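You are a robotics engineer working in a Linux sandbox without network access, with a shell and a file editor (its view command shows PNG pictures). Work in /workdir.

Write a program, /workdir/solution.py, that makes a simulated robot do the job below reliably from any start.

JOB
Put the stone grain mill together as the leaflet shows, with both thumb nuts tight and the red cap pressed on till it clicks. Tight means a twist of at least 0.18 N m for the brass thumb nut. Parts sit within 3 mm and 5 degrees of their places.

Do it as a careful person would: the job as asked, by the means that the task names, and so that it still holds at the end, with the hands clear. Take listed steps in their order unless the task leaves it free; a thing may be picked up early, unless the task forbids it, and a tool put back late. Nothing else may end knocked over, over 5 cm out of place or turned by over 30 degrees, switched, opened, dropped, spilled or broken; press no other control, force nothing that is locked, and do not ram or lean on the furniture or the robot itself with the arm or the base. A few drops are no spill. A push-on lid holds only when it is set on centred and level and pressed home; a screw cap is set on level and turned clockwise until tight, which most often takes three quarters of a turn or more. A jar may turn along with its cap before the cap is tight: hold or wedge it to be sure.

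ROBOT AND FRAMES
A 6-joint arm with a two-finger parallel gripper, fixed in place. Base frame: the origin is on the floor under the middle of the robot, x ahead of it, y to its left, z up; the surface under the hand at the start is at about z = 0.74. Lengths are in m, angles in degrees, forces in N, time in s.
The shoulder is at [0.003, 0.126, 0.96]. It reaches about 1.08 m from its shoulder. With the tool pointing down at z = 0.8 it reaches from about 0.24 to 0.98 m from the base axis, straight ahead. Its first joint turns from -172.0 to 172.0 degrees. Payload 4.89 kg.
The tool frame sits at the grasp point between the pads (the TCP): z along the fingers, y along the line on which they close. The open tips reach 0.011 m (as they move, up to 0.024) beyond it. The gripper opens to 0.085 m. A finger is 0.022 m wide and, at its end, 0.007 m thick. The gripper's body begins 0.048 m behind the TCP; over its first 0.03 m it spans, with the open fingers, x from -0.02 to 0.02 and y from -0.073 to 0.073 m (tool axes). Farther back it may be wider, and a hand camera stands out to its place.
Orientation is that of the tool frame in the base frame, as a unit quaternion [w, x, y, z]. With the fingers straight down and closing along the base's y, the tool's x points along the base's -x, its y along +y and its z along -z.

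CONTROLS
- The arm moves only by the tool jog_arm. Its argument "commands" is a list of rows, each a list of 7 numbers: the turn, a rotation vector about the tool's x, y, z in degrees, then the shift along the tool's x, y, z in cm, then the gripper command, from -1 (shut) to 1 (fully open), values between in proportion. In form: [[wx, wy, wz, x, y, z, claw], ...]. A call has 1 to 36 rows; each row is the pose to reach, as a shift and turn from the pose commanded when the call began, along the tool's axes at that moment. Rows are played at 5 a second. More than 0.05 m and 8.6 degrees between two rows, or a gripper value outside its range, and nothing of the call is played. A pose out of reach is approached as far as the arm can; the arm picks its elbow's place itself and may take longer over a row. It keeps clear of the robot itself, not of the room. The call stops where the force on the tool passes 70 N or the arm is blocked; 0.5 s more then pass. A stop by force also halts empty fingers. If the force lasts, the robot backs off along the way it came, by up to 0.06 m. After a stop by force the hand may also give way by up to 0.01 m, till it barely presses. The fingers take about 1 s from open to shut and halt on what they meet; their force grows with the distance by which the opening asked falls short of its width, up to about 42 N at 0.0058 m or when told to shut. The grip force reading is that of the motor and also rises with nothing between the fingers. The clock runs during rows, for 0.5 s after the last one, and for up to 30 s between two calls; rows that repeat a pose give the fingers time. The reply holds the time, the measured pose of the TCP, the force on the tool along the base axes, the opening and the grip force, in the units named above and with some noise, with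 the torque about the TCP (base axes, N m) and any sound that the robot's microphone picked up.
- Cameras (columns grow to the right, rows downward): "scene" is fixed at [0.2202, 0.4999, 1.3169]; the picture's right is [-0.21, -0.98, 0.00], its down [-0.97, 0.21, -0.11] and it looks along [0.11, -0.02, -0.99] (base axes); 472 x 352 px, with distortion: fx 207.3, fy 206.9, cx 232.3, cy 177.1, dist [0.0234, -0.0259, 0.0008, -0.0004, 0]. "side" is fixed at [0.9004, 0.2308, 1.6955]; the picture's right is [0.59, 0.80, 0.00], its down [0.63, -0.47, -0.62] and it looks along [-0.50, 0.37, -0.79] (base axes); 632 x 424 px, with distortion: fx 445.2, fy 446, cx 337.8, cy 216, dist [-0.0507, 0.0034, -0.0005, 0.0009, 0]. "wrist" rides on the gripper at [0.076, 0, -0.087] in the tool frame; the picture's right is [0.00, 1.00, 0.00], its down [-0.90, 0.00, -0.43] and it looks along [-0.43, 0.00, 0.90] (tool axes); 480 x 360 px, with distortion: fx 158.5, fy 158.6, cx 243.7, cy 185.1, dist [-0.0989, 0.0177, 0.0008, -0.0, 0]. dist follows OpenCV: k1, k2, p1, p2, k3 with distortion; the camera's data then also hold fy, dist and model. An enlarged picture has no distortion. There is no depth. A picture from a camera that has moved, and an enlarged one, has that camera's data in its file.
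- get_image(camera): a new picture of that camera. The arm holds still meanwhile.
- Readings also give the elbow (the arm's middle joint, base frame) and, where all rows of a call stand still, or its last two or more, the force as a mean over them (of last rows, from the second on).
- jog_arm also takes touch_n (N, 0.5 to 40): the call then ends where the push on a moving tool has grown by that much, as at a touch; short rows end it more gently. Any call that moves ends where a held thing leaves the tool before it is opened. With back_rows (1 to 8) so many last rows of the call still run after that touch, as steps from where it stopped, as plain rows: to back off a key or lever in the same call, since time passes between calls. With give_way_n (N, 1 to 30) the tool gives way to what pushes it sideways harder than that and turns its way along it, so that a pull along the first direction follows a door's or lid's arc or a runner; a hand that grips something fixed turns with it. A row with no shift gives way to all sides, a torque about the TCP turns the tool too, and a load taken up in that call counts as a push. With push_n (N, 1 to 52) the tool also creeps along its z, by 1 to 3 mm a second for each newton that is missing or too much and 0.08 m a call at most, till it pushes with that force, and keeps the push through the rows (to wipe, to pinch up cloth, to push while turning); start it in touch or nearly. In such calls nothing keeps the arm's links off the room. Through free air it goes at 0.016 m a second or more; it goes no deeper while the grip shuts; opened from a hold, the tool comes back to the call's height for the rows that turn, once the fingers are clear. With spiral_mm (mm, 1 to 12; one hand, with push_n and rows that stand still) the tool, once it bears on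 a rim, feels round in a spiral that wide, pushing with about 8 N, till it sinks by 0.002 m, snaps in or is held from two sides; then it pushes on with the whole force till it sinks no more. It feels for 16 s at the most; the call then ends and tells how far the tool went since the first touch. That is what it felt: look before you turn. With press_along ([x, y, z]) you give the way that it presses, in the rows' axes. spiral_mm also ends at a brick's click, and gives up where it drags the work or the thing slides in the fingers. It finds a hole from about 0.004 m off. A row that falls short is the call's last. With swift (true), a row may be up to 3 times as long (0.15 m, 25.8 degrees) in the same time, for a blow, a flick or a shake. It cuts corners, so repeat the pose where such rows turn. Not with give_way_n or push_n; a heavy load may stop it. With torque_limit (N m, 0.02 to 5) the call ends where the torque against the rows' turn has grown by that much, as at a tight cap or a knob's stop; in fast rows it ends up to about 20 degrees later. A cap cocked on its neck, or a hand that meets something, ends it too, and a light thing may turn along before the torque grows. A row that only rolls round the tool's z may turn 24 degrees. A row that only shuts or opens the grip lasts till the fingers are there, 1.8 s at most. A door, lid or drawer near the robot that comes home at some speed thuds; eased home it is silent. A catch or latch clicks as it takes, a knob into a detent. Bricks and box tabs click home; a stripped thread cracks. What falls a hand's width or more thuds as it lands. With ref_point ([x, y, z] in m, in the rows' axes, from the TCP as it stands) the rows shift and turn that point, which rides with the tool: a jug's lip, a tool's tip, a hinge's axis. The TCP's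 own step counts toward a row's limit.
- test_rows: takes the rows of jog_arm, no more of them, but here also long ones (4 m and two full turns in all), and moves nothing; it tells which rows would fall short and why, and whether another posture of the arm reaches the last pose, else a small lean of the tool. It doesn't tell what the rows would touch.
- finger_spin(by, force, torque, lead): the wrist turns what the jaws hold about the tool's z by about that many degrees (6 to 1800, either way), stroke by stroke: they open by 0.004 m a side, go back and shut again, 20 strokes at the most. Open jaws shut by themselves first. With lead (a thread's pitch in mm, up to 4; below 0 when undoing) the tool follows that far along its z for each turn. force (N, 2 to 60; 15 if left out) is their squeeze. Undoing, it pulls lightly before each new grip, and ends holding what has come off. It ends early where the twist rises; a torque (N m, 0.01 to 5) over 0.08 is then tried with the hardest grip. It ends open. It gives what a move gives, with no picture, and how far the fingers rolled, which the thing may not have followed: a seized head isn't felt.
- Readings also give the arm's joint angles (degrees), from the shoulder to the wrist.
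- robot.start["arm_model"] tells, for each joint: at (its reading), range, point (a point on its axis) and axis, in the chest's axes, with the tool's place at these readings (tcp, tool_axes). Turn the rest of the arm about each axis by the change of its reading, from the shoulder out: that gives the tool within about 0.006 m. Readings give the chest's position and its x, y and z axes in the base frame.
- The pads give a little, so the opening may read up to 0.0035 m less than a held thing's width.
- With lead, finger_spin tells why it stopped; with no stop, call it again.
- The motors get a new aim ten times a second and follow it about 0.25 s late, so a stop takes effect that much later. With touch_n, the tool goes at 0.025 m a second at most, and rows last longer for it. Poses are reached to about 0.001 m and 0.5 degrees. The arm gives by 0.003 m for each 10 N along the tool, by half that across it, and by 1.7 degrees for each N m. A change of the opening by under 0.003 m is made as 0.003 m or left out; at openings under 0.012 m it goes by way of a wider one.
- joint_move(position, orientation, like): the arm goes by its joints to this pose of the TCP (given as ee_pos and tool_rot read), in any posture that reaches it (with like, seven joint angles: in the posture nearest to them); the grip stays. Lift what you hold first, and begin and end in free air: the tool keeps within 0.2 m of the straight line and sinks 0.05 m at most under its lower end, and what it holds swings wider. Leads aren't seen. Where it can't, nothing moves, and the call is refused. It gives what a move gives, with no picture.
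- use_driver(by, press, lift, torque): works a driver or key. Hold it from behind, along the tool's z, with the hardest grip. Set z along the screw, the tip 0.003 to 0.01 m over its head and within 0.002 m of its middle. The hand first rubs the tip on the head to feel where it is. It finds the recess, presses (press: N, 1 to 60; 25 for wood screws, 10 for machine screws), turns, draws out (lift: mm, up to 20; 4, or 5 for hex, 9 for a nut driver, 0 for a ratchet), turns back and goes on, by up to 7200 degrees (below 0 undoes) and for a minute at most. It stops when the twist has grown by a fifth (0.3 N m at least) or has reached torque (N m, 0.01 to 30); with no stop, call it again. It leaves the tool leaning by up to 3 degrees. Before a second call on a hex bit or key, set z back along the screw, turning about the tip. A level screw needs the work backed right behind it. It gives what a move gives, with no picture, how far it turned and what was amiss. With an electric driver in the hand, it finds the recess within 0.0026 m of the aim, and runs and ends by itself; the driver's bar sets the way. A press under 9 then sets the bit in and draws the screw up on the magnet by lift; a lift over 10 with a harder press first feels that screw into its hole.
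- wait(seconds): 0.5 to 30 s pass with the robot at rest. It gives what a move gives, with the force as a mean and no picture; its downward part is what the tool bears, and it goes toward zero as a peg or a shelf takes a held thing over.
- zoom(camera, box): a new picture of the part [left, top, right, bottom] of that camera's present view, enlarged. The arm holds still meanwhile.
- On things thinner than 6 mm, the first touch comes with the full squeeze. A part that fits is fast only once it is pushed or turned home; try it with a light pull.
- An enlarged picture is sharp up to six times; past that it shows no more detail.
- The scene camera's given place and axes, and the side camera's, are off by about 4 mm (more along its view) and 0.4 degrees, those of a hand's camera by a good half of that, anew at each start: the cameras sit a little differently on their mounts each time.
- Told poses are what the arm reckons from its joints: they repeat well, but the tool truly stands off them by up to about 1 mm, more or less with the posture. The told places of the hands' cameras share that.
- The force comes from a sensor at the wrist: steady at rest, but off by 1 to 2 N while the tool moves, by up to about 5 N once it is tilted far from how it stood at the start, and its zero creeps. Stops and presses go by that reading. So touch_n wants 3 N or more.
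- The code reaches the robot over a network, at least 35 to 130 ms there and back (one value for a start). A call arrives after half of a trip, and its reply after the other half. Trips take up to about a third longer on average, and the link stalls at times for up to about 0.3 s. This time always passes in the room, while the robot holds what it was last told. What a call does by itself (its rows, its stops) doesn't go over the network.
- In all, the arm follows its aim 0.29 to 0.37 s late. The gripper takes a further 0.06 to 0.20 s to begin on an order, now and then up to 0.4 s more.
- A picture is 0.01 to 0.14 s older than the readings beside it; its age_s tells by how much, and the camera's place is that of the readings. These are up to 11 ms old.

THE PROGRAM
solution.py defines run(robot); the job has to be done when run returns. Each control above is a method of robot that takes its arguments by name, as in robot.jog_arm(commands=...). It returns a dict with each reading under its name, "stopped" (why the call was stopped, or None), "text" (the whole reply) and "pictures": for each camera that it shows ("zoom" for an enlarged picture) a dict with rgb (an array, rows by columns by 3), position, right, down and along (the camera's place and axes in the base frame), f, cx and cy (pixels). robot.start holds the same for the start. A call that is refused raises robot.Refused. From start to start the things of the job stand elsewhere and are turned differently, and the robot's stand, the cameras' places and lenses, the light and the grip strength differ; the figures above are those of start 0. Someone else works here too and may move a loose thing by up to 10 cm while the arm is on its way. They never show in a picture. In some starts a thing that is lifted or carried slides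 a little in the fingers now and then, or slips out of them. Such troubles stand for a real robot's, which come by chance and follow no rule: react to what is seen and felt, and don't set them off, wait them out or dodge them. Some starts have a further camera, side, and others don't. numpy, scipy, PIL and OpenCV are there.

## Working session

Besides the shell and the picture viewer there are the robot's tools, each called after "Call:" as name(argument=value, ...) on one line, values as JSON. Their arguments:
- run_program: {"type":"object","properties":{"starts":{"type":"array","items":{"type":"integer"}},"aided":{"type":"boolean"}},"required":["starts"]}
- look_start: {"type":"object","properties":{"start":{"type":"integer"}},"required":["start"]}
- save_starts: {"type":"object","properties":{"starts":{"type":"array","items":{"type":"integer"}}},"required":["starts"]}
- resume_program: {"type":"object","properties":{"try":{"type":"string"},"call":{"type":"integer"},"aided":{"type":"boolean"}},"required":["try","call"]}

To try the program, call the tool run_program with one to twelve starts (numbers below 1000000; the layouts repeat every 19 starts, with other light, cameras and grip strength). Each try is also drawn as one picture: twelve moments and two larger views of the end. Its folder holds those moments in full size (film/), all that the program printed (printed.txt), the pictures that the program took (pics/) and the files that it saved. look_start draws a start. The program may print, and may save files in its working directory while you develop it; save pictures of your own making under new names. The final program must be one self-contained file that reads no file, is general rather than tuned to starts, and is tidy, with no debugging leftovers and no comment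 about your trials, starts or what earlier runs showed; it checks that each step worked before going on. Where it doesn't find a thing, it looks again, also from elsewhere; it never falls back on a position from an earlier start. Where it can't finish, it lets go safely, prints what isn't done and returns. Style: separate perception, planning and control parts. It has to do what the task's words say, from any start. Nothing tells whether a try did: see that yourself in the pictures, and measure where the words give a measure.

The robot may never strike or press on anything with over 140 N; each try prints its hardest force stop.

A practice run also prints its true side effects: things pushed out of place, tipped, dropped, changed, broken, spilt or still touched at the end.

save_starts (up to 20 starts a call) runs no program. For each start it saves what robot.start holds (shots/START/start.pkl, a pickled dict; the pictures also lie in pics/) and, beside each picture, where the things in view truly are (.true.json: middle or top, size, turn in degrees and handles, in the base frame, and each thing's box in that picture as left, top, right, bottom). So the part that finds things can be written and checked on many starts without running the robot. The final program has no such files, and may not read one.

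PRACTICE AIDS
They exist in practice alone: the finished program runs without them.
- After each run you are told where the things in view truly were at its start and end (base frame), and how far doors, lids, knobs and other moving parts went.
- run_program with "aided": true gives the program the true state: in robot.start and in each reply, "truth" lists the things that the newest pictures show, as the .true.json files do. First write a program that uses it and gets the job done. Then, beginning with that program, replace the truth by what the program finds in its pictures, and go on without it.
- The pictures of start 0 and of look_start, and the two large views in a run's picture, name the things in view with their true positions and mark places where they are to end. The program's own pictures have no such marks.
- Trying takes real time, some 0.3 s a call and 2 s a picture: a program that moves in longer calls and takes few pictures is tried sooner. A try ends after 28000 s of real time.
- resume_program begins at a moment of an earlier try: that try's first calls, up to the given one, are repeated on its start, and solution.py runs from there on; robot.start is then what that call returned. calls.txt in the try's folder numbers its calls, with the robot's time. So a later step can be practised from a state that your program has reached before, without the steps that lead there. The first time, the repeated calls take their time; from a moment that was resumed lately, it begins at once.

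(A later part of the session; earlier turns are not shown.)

```bash
cd /workdir; cat src/j_job.py src/h_arm.py
```

```text
# ======================================================================================
# Control: the job
# ======================================================================================

class Assembler(Worker):
    """Fits the parts to the mill."""

    NUT_PITCH, NUT_TORQUE = 1.25, 0.28

    def __init__(self, robot):
        super().__init__(robot)
        # The part that is on the mill for each step, and the steps whose part has been pushed, screwed or pressed fast.
        self.placed, self.fast = {}, set()

    def shift_stand(self):
        """Slide the stand, a stage at a time, if the work on it can't be done where it is."""
        stand, planner = self.scene.stand, self.planner
        for _ in range(20):
            seat = not planner.stand_suits(stand.pose) and planner.stand_stage()
            if not seat:
                break
            blockers = planner.transfer(stand, seat).blockers
            if blockers:
                self.move_aside(blockers[0])
            else:
                self.grasp(stand, seat)
                self.arm.glide(seat.poses[0] @ inv(stand.local), 4 * MM, touch_n=20)
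                self.let_go().lose()
                self.find_missing()
        planner.stand_way = []

    def spares(self, step):
        """The loose parts that could serve for a step."""
        return [thing for thing in self.scene.loose if thing.model is step.model and not thing.missing]

    def fetch(self, step):
        """Pick up a part for the step, first moving what is in its way, or the part itself, to a waiting place."""
        planner = self.planner
        for _ in range(8):
            seat = planner.seat(step)
            options = [(planner.transfer(thing, seat), thing) for thing in self.spares(step)]
            if not options:
                raise Setback(f"the {step.model.name} isn't found")
            transfer, thing = min(options, key=lambda option: option[0].cost if option[0] else np.inf)
            if transfer and not transfer.blockers:
                self.arm.set_opening(OPEN)
                self.line_up(step, transfer.give)
                return self.pick(thing, planner.seat(step))
            if transfer:
                self.move_aside(transfer.blockers[0])
            else:
                self.move_aside(thing, seat)
        raise Setback(f"no way is found to bring the {step.model.name} to its place")

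    def confirm_stand(self, close):
        if not self.scene.confirm_stand(self.look(self.scene.stand.middle, 0.13), close):
            raise Setback("the mill isn't where it was")

    def line_up(self, step, tool):
        """Look at the step's place on the mill from close by, with the hand turned as it will be there."""
        guide, focus = self.scene.fitted(step.guide), carry(self.scene.stand.pose, step.focus)
        above = self.planner.seat(step).way[-1] @ tool
        close = self.look_closely(above, guide, focus, step.radius, (focus, step.radius))
        self.confirm_stand(close)
        if guide.model is not STAND:
            self.scene.refine_guide(guide, close)

    def enter_drawer(self, step, seat):
        """Bring the flour catcher into its opening, as far as the fingers can go along."""
        arm, drawer, tool = self.arm, self.held, self.tool_for(seat)
        entry = [pose @ inv(drawer.local) for pose in drawer_entry(self.scene.stand.pose @ step.place)]
        self.travel(seat.way[-1] @ tool)
        if arm.glide(entry[0], touch_n=5):
            arm.trim(entry[0], carry(drawer.local, DRAWER_CORNER))
            arm.follow([row for pair in zip(entry, entry[1:]) for row in straight(*pair, 2 * MM, 2) + [pair[1]] * 2])
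            arm.glide(tool, 3 * MM, touch_n=3)
        if norm((tool - arm.pose)[:3, 3]) > 20 * MM:
            raise Setback("the flour catcher doesn't go in")

    def place(self, step):
        """Bring the held part to the mill and leave it there. One that slips out over its place may yet be in it."""
        part, seat = self.held, self.planner.seat(step)
        self.arm.clicked = False
        try:
            self.approach(seat)
            if step.model is DRAWER:
                self.enter_drawer(step, seat)
            else:
                self.lower(seat)
            if step.model is CAP and self.press(15):
                self.fast.add(step)
        except Dropped:
            if norm((part.pose - seat.poses[0])[:2, 3]) > (45 * MM if step.model is DRAWER else 10 * MM):
                raise
        self.placed[step] = self.let_go(self.scene.stand)
        left = {DRAWER: step.way_left(part.local), NUT: step.drop * MM}.get(step.model, 0)
        part.local = shift(*left * step.way_out) @ step.place @ turn("z", heading(part.local))
        self.rise((step.entry + 10) * MM)

    def inspect(self, step):
        """Look at the step's part on the mill, and give its pose. One that sits amiss counts as loose again."""
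        scene, part = self.scene, self.placed[step]
        radius = part.model.body.radius + 15 * MM
        views = self.look_closely(self.arm.pose, part, part.middle, 2 * radius, (part.middle, radius))
        for last_look in (False, True):
            views += self.look_around(part.middle, (-90, 0, 90), 0.27, radius) if last_look else []
            self.confirm_stand(views)
            find = scene.find_fitted(part, views, step.way_out)
            local = inv(scene.stand.pose) @ find.pose
            if find.edges > 0.42 and step.takes(local):
                part.local = shift(*(step.way_left(local) - step.way_left(part.local)) * step.way_out) @ part.local
                return find.pose
        if step not in self.fast:
            self.placed.pop(step).lose()
        raise Setback(f"the {part.model.name} isn't seen in its place")

    def push_drawer(self, step, _):
        """Push the flour catcher home with the shut fingertips."""
        arm, drawer, home = self.arm, self.scene.drawer, self.planner.pushing(step)
        if home is None:
            raise Setback("the knob of the flour catcher can't be reached")
        way, out = self.scene.stand.pose[:3, 1], step.way_left(drawer.local) + 6 * MM
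        arm.set_opening(0)
        self.travel(shift(*40 * MM * UP - out * way) @ home)
        if arm.slide(-40 * MM * UP, touch_n=4):
            arm.slide(out * way, 2 * MM, touch_n=3)
            drawer.local = step.place @ shift(y=(arm.pose - home)[:3, 3] @ way)
            self.fast.add(step)
            arm.slide(-6 * MM * way)
        self.rise()

    def spin_nut(self, step, pose):
        """Spin a nut that sits on its post down, for a while or till it is tight."""
        arm, hold = self.arm, HOLDS[NUT][0]
        tool = self.planner.over(pose, hold, self.placed[step])
        if tool is None:
            raise Setback("the thumb nut can't be reached from above")
        arm.set_opening(hold.wide)
        self.travel(shift(z=20 * MM) @ tool)
        arm.trim(shift(z=20 * MM) @ tool, 0 * UP)
        if not arm.glide(tool, touch_n=3):
            raise Setback("the fingers met something on their way to the thumb nut")
        stop = arm.spin(by=1800, force=25, lead=self.NUT_PITCH, torque=self.NUT_TORQUE)
        if "torque asked" in (stop or ""):
            self.fast.add(step)
        self.rise()

    def press(self, force):
        """Press straight down with a force, unless there has been a click already; whether there has been one."""
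        if not self.arm.clicked:
            self.arm.slide(-(4 + 0.4 * force) * MM * UP, MM, touch_n=force)
            self.arm.slide(0.3 * MM * (self.arm.force[2] - 2) * UP)
        return self.arm.clicked

    def press_cap(self, step, pose):
        """Press the cap on with the shut fingertips."""
        tool = self.planner.over(pose, Hold(0, 0, 15, 0, 0), self.placed[step])
        if tool is None:
            raise Setback("the red cap can't be reached from above")
        self.arm.set_opening(0)
        self.travel(shift(z=20 * MM) @ tool)
        self.arm.glide(tool, 2 * MM, touch_n=3)
        if not (self.press(20) or self.press(36)):
            raise Setback("the red cap doesn't click")
        self.fast.add(step)
        self.rise()

    def do(self, step):
        """Carry out one step of the leaflet, or what is left of it after a setback."""
        if self.held and (self.held.model is not step.model or self.held.tumbled or self.setbacks_in_hand > 1):
            self.put_away()
        self.find_missing()
        for part in self.spares(step):
            if step.takes(inv(self.scene.stand.pose) @ part.pose):
                part.put(part.pose, self.scene.stand)
                self.placed[step] = part
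        if self.held:
            self.line_up(step, self.tool_for(self.planner.seat(step)))
        elif step not in self.placed:
            if not self.placed:
                self.shift_stand()
            self.fetch(step)
        if self.held:
            self.place(step)
        finish = {DRAWER: self.push_drawer, NUT: self.spin_nut, CAP: self.press_cap}.get(step.model)
        for _ in range(8):
            pose = self.inspect(step)
            if not finish or step in self.fast and step.way_left(self.placed[step].local) < 2 * MM:
                return
            finish(step, pose)
        raise Setback(f"the {step.model.name} doesn't go home")

    def withdraw(self):
        """Put down whatever is still held, and draw the hand back."""
        if self.held:
            self.put_away()
        self.rise(0.3)

    def assemble(self):
        steps = list(STEPS)
        try:
            self.persist(self.survey)
            while steps:
                self.persist(self.do, steps[0])
                steps.pop(0)
        except Setback as setback:
            print(f"Not done: {', '.join(step.model.name for step in steps)}; {setback}.")
        try:
            self.persist(self.withdraw)
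        except Setback as setback:
            print(f"Not done: drawing the hand back; {setback}.")


def run(robot):
    Assembler(robot).assemble()


# ======================================================================================
# Control: the arm and its camera
# ======================================================================================

class Setback(Exception):
    """Something didn't work, though it may on another try."""


class Dropped(Setback):
    """The held part has left the fingers."""


class Arm:
    """Follows poses. It keeps the latest readings, the pose last commanded and the opening last asked."""

    # The smallest shift and turn that the arm makes along and about the tool's axes.
    NOTCH, TURN_NOTCH = 0.78 * MM, 0.45 * DEGREE

    def __init__(self, robot):
        self.robot, self.reading = robot, robot.start
        self.aim, self.opening, self.loaded, self.clicked = self.pose, OPEN, False, False
        self.lens = robot.start["pictures"]["wrist"]
        self.mount = inv(self.pose) @ camera_pose(self.lens)

    @property
    def pose(self):
        pose = shift(*self.reading["ee_pos"])
        pose[:3, :3] = Rotation.from_quat(np.roll(self.reading["tool_rot"], -1)).as_matrix()
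        return pose

    @property
    def width(self):
        return self.reading["grip_width"]

    @property
    def force(self):
        return np.array(self.reading.get("mean force", self.reading["ft_force"]))

    def _call(self, control, **arguments):
        try:
            return getattr(self.robot, control)(**arguments)
        except self.robot.Refused as refusal:
            raise Setback(f"the robot refused a call: {refusal}") from refusal

    def _row(self, pose):
        step = step_between(self.aim, pose)
        return [*(step[3:] / DEGREE).tolist(), *(step[:3] * 100).tolist(), float(2 * self.opening / OPEN - 1)]

    def follow(self, poses, rest=2, **guard):
        """Move through the poses and rest there for some rows; False if the move was stopped on the way."""
        for first in range(0, len(poses), 36 - rest):
            rows = poses[first:first + 36 - rest]
            rows += rows[-1:] * (rest if first + len(rows) == len(poses) else 0)
            self.reading = self._call("jog_arm", commands=[self._row(pose) for pose in rows], **guard)
            self.clicked |= any(sound in self.reading["text"] for sound in ("click", "snap"))
            stop = self.reading["stopped"] or ""
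            arrived = not stop and norm((self.pose - rows[-1])[:3, 3]) < 0.02
            self.aim = rows[-1] if arrived else self.pose
            if self.loaded and ("left the tool" in stop or self.width < 1.5 * MM):
                raise Dropped("the part has slipped out of the fingers")
            if not arrived:
                return False
        return True

    def glide(self, goal, gap=0.03, **options):
        return self.follow(straight(self.aim, goal, gap), **options)

    def slide(self, offset, gap=15 * MM, **options):
        return self.glide(shift(*offset) @ self.aim, gap, **options)

    def trim(self, goal, point):
        """From very near the goal, bring a point that rides with the tool as close to its place as the arm can."""
        for may_turn in (True, False, False):
            turning = np.round(step_between(self.pose, goal)[3:] / self.TURN_NOTCH) * self.TURN_NOTCH * may_turn
            miss = carry(inv(self.pose) @ goal, point) - carry(nudge([0, 0, 0, *turning]), point)
            step = np.r_[np.round(miss / self.NOTCH) * self.NOTCH, turning]
            if not step.any():
                break
            self.follow([self.aim @ nudge(step)])
        self.aim = self.pose

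    def set_opening(self, opening):
        if opening != self.opening:
            self.opening, self.loaded = opening, False
            self.follow([self.aim], rest=4)

    def spin(self, **turning):
        """Turn what is between the fingers, stroke by stroke; why that ended early, if it did."""
        self.reading = self._call("finger_spin", **turning)
        self.aim, self.opening = self.pose, min(self.width, OPEN)
        return self.reading["stopped"]

    def picture(self, point, radius):
        """An enlarged picture from the hand's camera that takes in a ball around the point."""
        x, y, depth = carry(inv(self.pose @ self.mount), point)
        half = max(radius / max(depth, 0.03), 0.19) * np.array([4 / 3, 1])
        corners = np.array([x, y]) / max(depth, 0.03) + [-half, half]
        squares = np.minimum(np.sum(corners ** 2, axis=1, keepdims=True), 4)
        corners *= 1 + self.lens["dist"][0] * squares + self.lens["dist"][1] * squares ** 2
        low, high = corners * self.lens["f"] + [self.lens["cx"], self.lens["cy"]]
        size = np.array(self.lens["rgb"].shape[1::-1])
        span = np.minimum(high - low, size)
        low = np.clip(low, 0, size - span)
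        box = np.r_[low, low + span].astype(int).tolist()
        picture = self._call("zoom", camera="wrist", box=box)["pictures"]["zoom"]
        # The camera's place is reckoned from the TCP's, so that the two agree in every posture.
        return {**picture, "position": self.pose[:3, 3] - camera_pose(picture)[:3, :3] @ inv(self.mount)[:3, 3]}
```

```bash
cd /workdir; cat src/g_planner.py
```

```text
# ======================================================================================
# Planning: the leaflet's steps, and how to hold each part and get it to its place
# ======================================================================================

class Step(namedtuple("Step", "model x y z entry guide drop", defaults=(STAND, 0))):
    """One step of the leaflet, in mm in the stand's frame: the part and its place, the height at which it first
    meets the mill, the part that guides it there, and how far above its place it has to be let go."""

    @property
    def place(self):
        return shift(self.x * MM, self.y * MM, self.z * MM)

    @property
    def focus(self):
        """The middle of what has to be seen to line the part up."""
        heights = {DRAWER: 40, BUSH: PLATE, BED: PLATE, SPINDLE: 73, CASING: PLATE, HOPPER: 119, BRIDGE: POST_TOP}
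        return np.array([self.x, -70 if self.model is DRAWER else 0, heights.get(self.model, self.entry - 10)]) * MM

    @property
    def radius(self):
        return {DRAWER: 60, BUSH: 40, BED: 60, CASING: 70, HOPPER: 65, BRIDGE: 85}.get(self.model, 25) * MM

    @property
    def way_out(self):
        return np.array([0.0, -1.0, 0.0]) if self.model is DRAWER else UP

    def way_left(self, local):
        """How far a part, at a pose in the stand's frame, still has to go along its way in."""
        return (local - self.place)[:3, 3] @ self.way_out

    def takes(self, local):
        """Whether a part is in its place, or so far along its way in that it can be pushed or screwed home."""
        miss = min((step_between(self.place, pose) for pose in self.model.turned(local, 2)),
                   key=lambda step: norm(step[3:]))
        most = {DRAWER: 80, NUT: 12, CAP: 7}.get(self.model, 0) * MM
        left = np.clip(miss[:3] @ self.way_out, 0, most)
        # A part that isn't home yet may hang a little; one on the spindle is turned as the spindle is.
        play = 1 + 2 * (left > 5 * MM)
        turned = norm(miss[3:5] if self.guide is SPINDLE else miss[3:])
        return norm(miss[:3] - left * self.way_out) < 3 * MM * play and turned < 5 * DEGREE * play


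SPINDLE_TOP = 222
STEPS = (
    Step(DRAWER, 0, -25, 8, PLATE),
    Step(BUSH, 0, 0, 48, PLATE),
    Step(BED, 0, 0, 62, 74),
    Step(SPINDLE, 0, 0, 54, 82, BUSH),
    Step(RING, 0, 0, 74, SPINDLE_TOP, SPINDLE, 9.5),
    Step(RUNNER, 0, 0, 83, SPINDLE_TOP, SPINDLE),
    Step(CASING, 0, 0, 62, SPINDLE_TOP),
    Step(HOPPER, 0, 0, 114, SPINDLE_TOP, CASING),
    *[Step(SLEEVE, x, 0, 122, POST_TOP) for x in POSTS],
    Step(BRIDGE, 0, 0, 172, SPINDLE_TOP),
    *[Step(NUT, x, 0, 184, POST_TOP, STAND, 7.5) for x in POSTS],
    Step(CRANK, 0, 0, 184, SPINDLE_TOP, SPINDLE),
    Step(CAP, 0, 0, 213.5, SPINDLE_TOP, SPINDLE, 2),
)
# How far from home the flour catcher is let go, and how far out its front is level with the stand's.
DRAWER_LET_GO, DRAWER_MOUTH = 37 * MM, 88.2 * MM
DRAWER_CORNER = np.array([34, 43.2, 0]) * MM


def drawer_entry(home):
    """Poses that bring the flour catcher's front into its narrow opening: one lower corner goes in first,
    is laid on the floor and then against the wall, and the rest is swung in after it."""
    stages = ((-2.5, -6, 2.5, 4.5, 4), (-2.5, 3, 2.5, 4.5, 4), (-2.5, 3, -0.8, 4.5, 4), (-2.5, 4.2, -0.8, 0, 4),
              (1.8, 4.2, -0.5, 0, 4), (1.8, 4.2, -0.5, 0, 0), (0, 10, 0.8, 0, 0), (0, 7, 0.8, 0, 0))
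    return [home @ shift(x * MM, y * MM - DRAWER_MOUTH, z * MM) @
            about(DRAWER_CORNER, turn("z", yaw) @ turn("x", pitch)) for x, y, z, pitch, yaw in stages]


class Hold:
    """Where the pads take a part, in mm in its frame: from above and closing along y, but turned by yaw and roll.

    Their corners may reach `depth` below the centre and, for a part that lies on its side, `aside` beside it.
    """

    def __init__(self, x, y, z, width, depth, yaw=0, roll=0, aside=None, cost=0.0):
        self.at = shift(x * MM, y * MM, z * MM) @ turn("z", yaw) @ turn("x", roll)
        self.width, self.depth, self.aside = width * MM, depth * MM, aside and aside * MM
        self.cost = cost + 0.3 * bool(aside)
        self.wide = min(self.width + 13 * MM, OPEN)
        self.loose = min(self.width + 9 * MM, OPEN)

    @property
    def leans(self):
        if self.aside:
            return 35, -35, 45, -45, 55, -55, 70, -70, 85, -85
        return 0, 8, -8, 16, -16, 25, -25, 32, -38, 40, 48

    def grips(self, lean):
        """The two tool poses, in the part's frame, that take it with a lean about the line of closing."""
        sin, cos = abs(np.sin(lean * DEGREE)), np.cos(lean * DEGREE)
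        across = np.linspace(-1, 1, 45) * PAD_HALF_WIDTH
        inset = (self.depth - sin * (PAD_HALF_WIDTH - across)) / cos
        if self.aside:
            inset = np.minimum(inset, (self.aside - cos * (PAD_HALF_WIDTH + across)) / sin)
        best = np.argmax(np.minimum(inset, PAD_HALF_WIDTH - np.abs(across)) - 0.01 * np.abs(across))
        anchor = shift(np.sign(lean) * across[best], 0, inset[best] - tip_reach(self.width))
        return [self.at @ turn("z", yaw) @ turn("y", 180 + lean) @ anchor for yaw in (0, 180)]

    def centred(self, pose, tool):
        """The pose that a part takes as the fingers close on it."""
        return shift(*-carry(inv(tool) @ pose, self.at[:3, 3])[1] * tool[:3, 1]) @ pose


def small_holds(z, width, depth, aside, depth_reversed):
    """Holds across a small round part: for when it stands, lies on its side, or stands on its head."""
    return [Hold(0, 0, z + 0.5, width, depth), Hold(0, 0, z, width, depth, aside=aside),
            Hold(0, 0, z, width, depth_reversed, roll=180, aside=aside)]


HOLDS = {
    STAND: [Hold(x, 0, 108, 17.8, 12, yaw) for x in POSTS for yaw in (0, 90)],
    DRAWER: [Hold(0, -31, 24, 67.4, 14, yaw=90), Hold(0, 41.5, 29, 3.4, 7, cost=0.6),
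             *[Hold(x, 0, 29, 3.4, 7, yaw=90, cost=0.6) for x in (32, -32)]],
    BUSH: small_holds(20, 28, 5, 12, 4.5),
    BED: [Hold(0, 0, 12, 59.6, 6.5), *[Hold(0, 0, 12, 71.6, 6.5, yaw, cost=0.1) for yaw in (90, 55, 125)]],
    SPINDLE: [Hold(0, 0, 145, 9.8, 14),
              *[Hold(0, 0, z, 9.8, 14, aside=4, cost=abs(z - 110) / 100) for z in (110, 145, 75, 45)]],
    RING: [Hold(0, 0, 6.2, 24.8, 4.8), Hold(0, 0, 5.5, 24.8, 4, aside=11)],
    RUNNER: [Hold(0, 0, 26, 28.8, 6.5, yaw) for yaw in (0, 45, 90, 135)],
    CASING: [Hold(0, 44.75, 50, 10, 8), Hold(0, 44.75, 50, 10, 8, aside=30)],
    HOPPER: [Hold(0, 49, 47, 3, 6), Hold(0, 49, 47, 3, 6, aside=30)],
    SLEEVE: [Hold(0, 0, 41, 17.8, 9), Hold(0, 0, 38, 17.8, 10, aside=7.4)],
    BRIDGE: [Hold(0, 0, 7, 28, 5), Hold(45, 0, 7, 28, 5, cost=0.6)],
    NUT: small_holds(9.5, 27.6, 5, 12, 4),
    CRANK: [Hold(24, 0, 24, 15.8, 5), Hold(89, 0, 50, 25.2, 14, yaw=90, aside=11),
            *[Hold(x, 0, 24, 6, depth, roll=roll, cost=cost)
              for x, depth, cost in ((55, 8, 0.1), (35, 8, 0.05), (55, 2, 0.7)) for roll in (90, -90)]],
    CAP: small_holds(7.5, 23.8, 5, 10, 5),
}


@lru_cache(maxsize=None)
def grips_for(model):
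    """(cost, hold, tool pose in the part's frame) for all the ways to take a part, the handiest first."""
    options = []
    for hold in HOLDS[model]:
        sides = (0,) if model.period < 360 and not hold.at[:2, 3].any() else (0, 0.3 * (model is DRAWER))
        options += [(hold.cost + side + max(lean / 100, -lean / 50), hold, grip)
                    for lean in hold.leans for side, grip in zip(sides, hold.grips(lean))
                    if model.body.distance(carry(grip, hand_probes(hold.loose)[0])).min() >= 0]
    return sorted(options, key=lambda option: option[0])


# The poses in which a part may be let go, the moves from there that lead back out into free air,
# the things that the part has to keep off on that way, and the holds that mustn't be used.
Seat = namedtuple("Seat", "poses way avoid barred", defaults=((),))
# A tool pose, its cost, and the loose parts that stand in its way.
Reach = namedtuple("Reach", "cost tool blockers")
# How a part gets to a seat: its pose as the hold sees it, and the tool poses in which it is taken and let go.
Transfer = namedtuple("Transfer", "cost hold pose take give blockers")
OUT_OF_REACH = Reach(np.inf, None, [])


def upwards(height):
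    return [shift(z=z) for z in spaced(0, height, 25 * MM)]


class Planner:
    """Chooses grips and places that the arm can reach and that keep clear of the scene."""

    # How high the hand waits over a part that it is to take, and a part over the mouth of its seat.
    HOVER, STANDOFF = 50 * MM, 18 * MM

    def __init__(self, kinematics, scene, arm):
        self.kinematics, self.scene, self.arm = kinematics, scene, arm
        # The poses through which the stand has yet to be slid.
        self.stand_way = []

    def seat(self, step):
        """The seat for a step; if its guide isn't the stand, right on the axis of the guide's top."""
        place, guide = self.scene.stand.pose @ step.place, self.scene.fitted(step.guide)
        if guide.model is not STAND:
            top = carry(guide.pose, guide.model.height * UP)
            place = shift(*top[:2], place[2, 3]) @ turn("z", heading(place))
        if guide.model is SPINDLE:
            place = place @ turn("z", (heading(guide.pose) - heading(place) + 45) % 90 - 45)
        avoid = self.scene.standing(self.scene.board, *self.scene.mill)
        if step.model is DRAWER:
            inside = place @ shift(0, -DRAWER_LET_GO, 0.8 * MM)
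            way = [inside, *drawer_entry(place)[::2][::-1], inside @ shift(0, -58 * MM, self.HOVER)]
            return Seat([inside], [pose @ inv(inside) for pose in way], avoid)
        rise = (step.entry - step.z - step.drop) * MM + self.STANDOFF
        return Seat(step.model.turned(place @ shift(z=step.drop * MM)), upwards(rise), avoid)

    def _best(self, tools, way, checks):
        """The best of some tool poses. Each check names points on the tool, their margins and things to keep off."""
        tools = np.array([tool for tool in tools if abs(tool[2, 1]) < 0.25 and tool[2, 2] < -0.5])
        if not len(tools):
            return OUT_OF_REACH
        poses = np.array([move @ tools for move in way]).swapaxes(0, 1)
        joints = self.kinematics.solve(poses.reshape(-1, 4, 4)).reshape(len(tools), len(way), 6)
        costs = self.kinematics.strain(joints.reshape(-1, 6)).reshape(len(tools), -1).max(axis=1)
        costs += 0.1 * angle_between(tools[:, :3, 0], self.arm.pose[:3, 0]).clip(0, 45) / 45
        costs += 2 * np.abs(tools[:, 2, 1])
        best = OUT_OF_REACH
        for index in np.argsort(costs + 1e-4 * np.abs(joints[:, 0, 5])):
            cost, blockers = costs[index], []
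            if not cost < best.cost - 0.01:
                break
            links = self.kinematics.chain(joints[index])[1], LINK_RADIUS, self.scene.standing()
            for points, margins, things in [*checks, links]:
                if cost < best.cost - 0.01:
                    points = points if points.ndim == 3 else carry(poses[index], points)
                    gaps = gaps_to(things, points, margins).min(axis=0)
                    blockers += [thing for thing, gap in zip(things, gaps) if gap < 0 and thing not in blockers]
                    cost += 0.3 * np.sum((1 - gaps / AMPLE).clip(0, 1.2) ** 2) + 2 * np.sum(gaps < 0)
                if any(thing.bearer or thing not in self.scene.parts for thing in blockers):
                    cost = np.inf
            if cost < best.cost - 0.01:
                best = Reach(cost, tools[index], blockers)
        return best

    def taking(self, thing, hold, grip):
        others = self.scene.standing(thing)
        return self._best([pose @ grip for pose in thing.model.turned(thing.pose)], upwards(self.HOVER),
                          [(*hand_probes(hold.width), others), (*hand_probes(hold.wide), others)])

    def giving(self, thing, hold, grip, seat):
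        others = self.scene.standing(thing)
        part = carry(inv(grip), thing.model.body.skin(6 * MM)), 2 * MM, [t for t in seat.avoid if t is not thing]
        return self._best([pose @ grip for pose in seat.poses], seat.way,
                          [(*hand_probes(hold.width), others), (*hand_probes(hold.loose), others), part])

    def delivery(self, held, hold, seat):
        """The tool pose that brings a held part, as it now sits, into a seat; None if there is none."""
        reach = self.giving(held, hold, inv(held.local), seat)
        return None if reach.blockers else reach.tool

    def transfer(self, thing, seat):
        """The best way to take a thing so that it can be put in the seat; None if there is none."""
        best, least = None, np.inf
        for penalty, hold, grip in grips_for(thing.model):
            if penalty < least and hold not in seat.barred:
                take = self.taking(thing, hold, grip)
                give = self.giving(thing, hold, grip, seat) if penalty + take.cost < least else OUT_OF_REACH
                if penalty + take.cost + give.cost < least:
                    least = penalty + take.cost + give.cost
                    best = Transfer(least, hold, take.tool @ inv(grip), take.tool, give.tool,
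                                    take.blockers + give.blockers)
        return best

    def pushing(self, step):
        """The tool pose in which the shut fingertips rest against the knob of the flour catcher when it is home."""
        knob = self.scene.stand.pose @ step.place @ shift(0, -62 * MM, 18.5 * MM)
        tools = [knob @ grip for grip in Hold(0, -11, 0, 0, 5, yaw=90).grips(0)]
        start = shift(*-(step.way_left(self.scene.drawer.local) + 6 * MM) * knob[:3, 1])
        others = self.scene.standing(self.scene.drawer)
        return self._best(tools, [SAME, start, shift(z=self.HOVER) @ start], [(*hand_probes(0), others)]).tool

    def over(self, pose, hold, part=None, room=25 * MM):
        """The upright tool pose in which the fingers take a hold on a round part; None if out of reach."""
        tools = [shift(*pose[:3, 3]) @ turn("z", yaw) @ hold.grips(0)[0] for yaw in range(0, 360, 10)]
        return self._best(tools, upwards(room), [(*hand_probes(hold.wide), self.scene.standing(part))]).tool

    def stand_suits(self, pose):
        """Whether, with the stand in that pose, the flour catcher can be slid in and both nuts can be turned."""
        stand, here = self.scene.stand, self.scene.stand.pose
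        stand.put(pose)
        seat = self.seat(STEPS[0])
        drawer = (self.giving(self.scene.drawer, hold, grip, seat).tool for _, hold, grip in grips_for(DRAWER)[:6])
        nuts = (self.over(pose @ step.place, HOLDS[NUT][0], room=50 * MM) for step in STEPS if step.model is NUT)
        suits = any(tool is not None for tool in drawer) and all(tool is not None for tool in nuts)
        stand.put(here)
        return suits

    def _stand_fits(self, way):
        """Whether the stand, on a way, stays on the board and keeps off what can't be moved."""
        scene, board = self.scene, inv(self.scene.board.pose)
        bounds = np.maximum(np.abs(board @ scene.stand.pose)[:2, 3] + MM, BOARD.body.high[:2] - 70 * MM)
        fixed = scene.standing(scene.board, scene.stand, *scene.parts)
        return ((np.abs(board @ way[-1])[:2, 3] < bounds).all()
                and gaps_to(fixed, carry(np.array(way), STAND.body.skin(15 * MM)), 3 * MM).min() >= 0)

    def _stand_seat(self, way):
        """The seat for sliding the stand along a way, if possible by the post that has farther to go, as the stand
        may turn between the fingers; None if it can't be slid there."""
        stand = self.scene.stand
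        holds = sorted(HOLDS[STAND], key=lambda hold: norm(((way[-1] - stand.pose) @ hold.at)[:3, 3]))
        moves, avoid = [pose @ inv(way[-1]) for pose in way[::-1]], self.scene.standing(self.scene.board, stand)
        seats = [Seat(way[-1:], moves, avoid, barred) for barred in (holds[:2], holds[2:])]
        return next((seat for seat in seats if self.transfer(stand, seat)), None)

    def stand_stage(self):
        """The seat for the next stage of the stand's way to the nearest pose that suits it well; or None."""
        here, counts = self.scene.stand.pose, (-10, -7, -5, -3, -2, -1, 0, 1, 2, 3, 5, 7, 10)
        for x, y, yaw in sorted(grid(counts, counts, counts), key=norm):
            goal = here @ shift(14 * MM * x, 14 * MM * y) @ turn("z", 7 * yaw)
            way = straight(here, goal, 15 * MM, 7.5)
            if len(way) > 1 and self._stand_fits(way) and all(map(self.stand_suits, way[-2:])):
                seat = self._stand_seat(way[:3])
                if seat:
                    self.stand_way = way
                    return seat
        return None

    def _in_the_way(self, thing):
        """What a waiting part has to keep off: the other things, and the ways of the stand and the flour catcher."""
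        things = self.scene.standing(self.scene.board, thing) + [Thing(STAND, pose) for pose in self.stand_way]
        if self.scene.drawer.bearer is not self.scene.stand and thing.model is not DRAWER:
            things.append(Thing(CORRIDOR, [self.scene.stand.pose, *self.stand_way][-1]))
        return things

    def free_spots(self, thing):
        """Other places on the board where a part may wait: roomy, not far from it and easy to reach."""
        radius, avoid = thing.model.body.radius, self._in_the_way(thing)
        inside = BOARD.body.high[:2] - 0.6 * radius - 10 * MM
        spots = carry(self.scene.board.pose, grid(*[spaced(-half, half, 0.02) for half in inside], [0]))
        room = np.min([body.distance(spots + 10 * MM * UP, 0.2, pose)
                       for body, pose in solids_of(other for other in avoid if other is not self.scene.table)], axis=0)
        away = norm(spots - thing.middle, axis=1)
        merit = np.minimum(room - radius, 0.05) - 0.03 * away - 0.05 * (away < 0.1)
        merit -= 0.15 * np.abs(norm((spots - self.kinematics.root)[:, :2], axis=1) - 0.58)
        for _ in range(8):
            spot = spots[np.argmax(merit)]
            merit[norm(spots - spot, axis=1) < 0.05] = -np.inf
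            yield spot

    def parkings(self, thing):
        """Seats in which a part may wait: upright ones first, then those in which it lies on its side."""
        model, holder, avoid = thing.model, self.scene.holder, self._in_the_way(thing)
        yaws = [turn("z", yaw) for yaw in range(0, 360, 15)]
        top_heavy = model in (SPINDLE, CRANK)
        if top_heavy and not holder.missing:
            hole = holder.pose @ shift(56.2 * MM * (model is CRANK), 0, 4 * MM)
            # The crank tips over in its hole unless its arm lies along the holder.
            poses = [hole @ yaw for yaw in yaws if model is SPINDLE or abs(yaw[0, 0]) > 0.8]
            yield Seat(poses, upwards(16 * MM + self.STANDOFF),
                       [other for other in avoid if other is not holder])
        upright = [] if top_heavy else [SAME]
        on_side = [pose for rest in model.rests if abs(rest[2, 2]) < 0.1 for pose in model.turned(rest, 90)]
        for rests in (upright, on_side):
            rests = [shift(*-carry(rest, model.body.middle) * [1, 1, 0]) @ rest for rest in rests]
            for spot in self.free_spots(thing) if rests else ():
                yield Seat([shift(*spot) @ yaw @ rest for yaw in yaws for rest in rests], upwards(25 * MM), avoid)

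    def detour(self, thing, goal=None, depth=2):
        """A part and a waiting place for it: the first move that gets a thing out of the way or, if a goal is given,
        to where it can be taken on to that goal. None if there is none."""
        parkings, blockers = list(self.parkings(thing)), []
        for parking in parkings:
            there = self.transfer(thing, parking)
            blockers += there.blockers if there else []
            if not there or there.blockers:
                continue
            if not goal:
                return thing, parking
            lies = parking.poses[0][2, 2] < 0.5
            goals = [goal, parkings[0]] if lies else [goal]
            singles = [parking._replace(poses=[pose]) for pose in parking.poses]
            for seat in singles if lies or thing.model.period else [parking]:
                there = self.transfer(thing, seat)
                if there and not there.blockers and self._leads_on(thing, seat.poses[0], goals):
                    return thing, seat
        return self.detour(blockers[0], None, depth - 1) if blockers and depth else None

    def _leads_on(self, thing, pose, goals):
        here, thing.local = thing.local, pose
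        onward = [self.transfer(thing, goal) for goal in goals]
        thing.local = here
        return any(transfer and (transfer.cost < 3 or transfer.blockers) for transfer in onward)

    def way_clear(self, held):
        """The two shifts that get a held part off what it is in or over: out of the stand's opening, and up."""
        scene, skin, stand = self.scene, held.skin, self.scene.stand.pose
        x, y, z = components(inv(stand), skin) / MM
        inside = y[(np.abs(x) < 36) & (y < 19) & (z < 46)].max(initial=-np.inf) + 74
        if held.model is DRAWER and inside > 0:
            return -inside * MM * stand[:3, 1], self.HOVER * UP
        points = np.vstack([thing.skin for thing in scene.mill])
        below = ((points > skin.min(axis=0)) & (points < skin.max(axis=0)))[:, :2].all(axis=1)
        top = points[below, 2].max(initial=scene.ground)
        return 0 * UP, max(top + self.STANDOFF - skin[:, 2].min(), self.HOVER) * UP


# ======================================================================================
# Planning: routes through free air, and places to look from
# ======================================================================================

class Router:
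    """Finds ways and viewpoints for the hand with what it holds."""

    FLIGHT = 90 * MM

    def __init__(self, kinematics, scene, arm):
        self.kinematics, self.scene, self.arm = kinematics, scene, arm

    @property
    def load(self):
        return [part for part in self.scene.parts if part.bearer is self.arm]

    def probes(self):
        """Points on the hand and its load, in the tool frame, and the margin that each has to keep."""
        points, margins = hand_probes(round(self.arm.width / MM) * MM)
        for part in self.load:
            skin = carry(part.local, part.model.body.skin(8 * MM))
            points, margins = np.vstack([points, skin]), np.r_[margins, np.full(len(skin), MM)]
        return points, margins

    def headroom(self, tool):
        """How high above the board the hand and its load are in a pose."""
        return carry(tool, self.probes()[0])[:, 2].min() - self.scene.ground

    def _gaps(self, poses):
        things, (points, margins) = self.scene.standing(), self.probes()
        links = self.kinematics.chain(self.kinematics.solve(poses))[1]
        return np.minimum(gaps_to(things, carry(poses, points), margins), gaps_to(things, links, LINK_RADIUS))

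    def reachable(self, poses):
        return np.isfinite(self.kinematics.strain(self.kinematics.solve(poses)))

    def within_reach(self, offset):
        """As much of a shift from the tool's pose as the arm can make."""
        shares = np.linspace(1, 0, 11)
        reached = self.reachable([shift(*share * offset) @ self.arm.pose for share in shares])
        return offset * (shares[np.argmax(reached)] if reached.any() else 0.3)

    def _is_clear(self, rows, needed):
        return self.reachable(rows)[1:].all() and (self._gaps(np.array(rows)) > needed).all()

    def _way_up(self, pose, level, needed):
        """Rows from a pose up to a level: straight up if that is clear and in reach, else slanted; or None."""
        rise, inwards = level - self.headroom(pose), unit((self.kinematics.root - pose[:3, 3]) * [1, 1, 0])
        if rise <= 0:
            return [pose]
        for aside in [0 * UP, *[carry(turn("z", yaw), 0.06 * inwards) for yaw in range(0, 360, 45)]]:
            tops = np.array([shift(*rise * UP + aside + pull * inwards) @ pose
                             for pull in sorted(spaced(-0.3, 0.3, 0.015), key=abs)])
            for top in tops[self.reachable(tops)][:1]:
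                rows = [pose, *self.kinematics.sweep(pose, top)]
                if self._is_clear(rows, needed):
                    return rows
        return None

    def route(self, goal):
        """Rows that lead the tool clear of everything to above the goal, and rows that lead down to it; or None."""
        start = self.arm.pose
        ends = np.array([start, goal])
        if np.isnan(self.kinematics.solve(ends)).any():
            return None
        near = norm((start - goal)[:2, 3]) < 0.12 and angle_between(start[:3, 0], goal[:3, 0]) < 30
        levels = [-1, max(map(self.headroom, ends))] * bool(near) + list(self.FLIGHT + 0.04 * np.arange(8))
        for clearance in (AMPLE, 4 * MM):
            needed = np.minimum(self._gaps(ends).min(axis=0), clearance) - 2 * MM
            for level in levels:
                up = self._way_up(start, level, needed)
                down = up and self._way_up(goal, level, needed)
                across = down and self.kinematics.sweep(up[-1], down[-1])
                if across and self._is_clear([up[-1], *across], needed):
                    return up[1:] + up[1:][-1:] + across, down[-2::-1]
        return None

    def over_spot(self, held, spots):
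        """A tool pose in which a part hangs over one of some spots, however it sits in the fingers; or None."""
        tools = (shift(*spot + (held.model.body.radius + 30 * MM) * UP) @ turn("z", yaw) @ shift(*-held.middle) @
                 self.arm.pose for spot in spots for yaw in (0, 45, -45, 90, -90, 180))
        return next((tool for tool in tools if self.reachable([tool])[0] and self._is_clear([tool], 5 * MM)), None)

    def viewpoint(self, target, height, way, down):
        """A tool pose from whose camera the target lies along about that way, with `down` down in the picture."""
        outwards = unit((target - self.kinematics.root) * [1, 1, 0])
        for pull in (0, 0.15, 0.3, 0.5, 0.75, 1.1):
            z = unit(way + pull * outwards)
            y = unit(np.cross(down, z))
            for roll in (0, 20, -20, 45, -45, 90, -90):
                pose = np.eye(4)
                pose[:3, :3] = np.c_[np.cross(y, z), y, z]
                pose = pose @ turn("z", roll) @ turn("y", 9)
                pose[:3, 3] = target + z * height / z[2] - pose[:3, :3] @ CAMERA_IN_HAND
                if self.reachable([pose])[0] and self._is_clear([pose], 5 * MM):
                    return pose
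        return None

    def outlooks(self, tool, thing, focus, radius):
        """Up to two poses near a tool pose, turned like it and apart from each other, that show a thing's focus."""
        offsets = np.array([[reach * np.cos(angle), reach * np.sin(angle), rise] for rise in (0.005, 0.04, 0.09, 0.17)
                            for reach, count in ((0, 1), (0.025, 8), (0.055, 8), (0.095, 8), (0.15, 8))
                            for angle in np.linspace(0, 2 * np.pi, count, endpoint=False)])
        poses = np.array([shift(*offset) @ tool for offset in offsets])
        usable = self.reachable(poses)
        if usable.any():
            usable[usable] = self._gaps(poses[usable]).min(axis=1) > 3 * MM
        points = carry(thing.pose, np.vstack([edge[0] for edge in thing.model.edges]))
        points = points[norm(points - focus, axis=1) < radius][::2]
        merit = np.full(len(poses), -np.inf)
        for index in np.flatnonzero(usable):
            eye, along = (poses[index] @ LENS)[:3, [3, 2]].T
            bodies = [(hand_body(self.arm.width), poses[index]), *self.scene.hiding(self.scene.holder),
                      *[(part.model.body, poses[index] @ part.local) for part in self.load]]
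            hidden = np.any([body.hides(carry(inv(at), points), carry(inv(at), eye)) for body, at in bodies], axis=0)
            aside = angle_between(focus - eye, along)
            merit[index] = 1 - hidden.mean() - 1.5 * norm(offsets[index]) - max(aside - 36, 0) / 20
        best = np.argmax(merit)
        sight = unit(focus - carry(poses[best], CAMERA_IN_HAND))
        second = merit + 6 * np.minimum(norm(np.cross(offsets - offsets[best], sight), axis=1), 0.045)
        return [poses[index] for index in dict.fromkeys((np.argmax(second), best)) if usable[index]]
```

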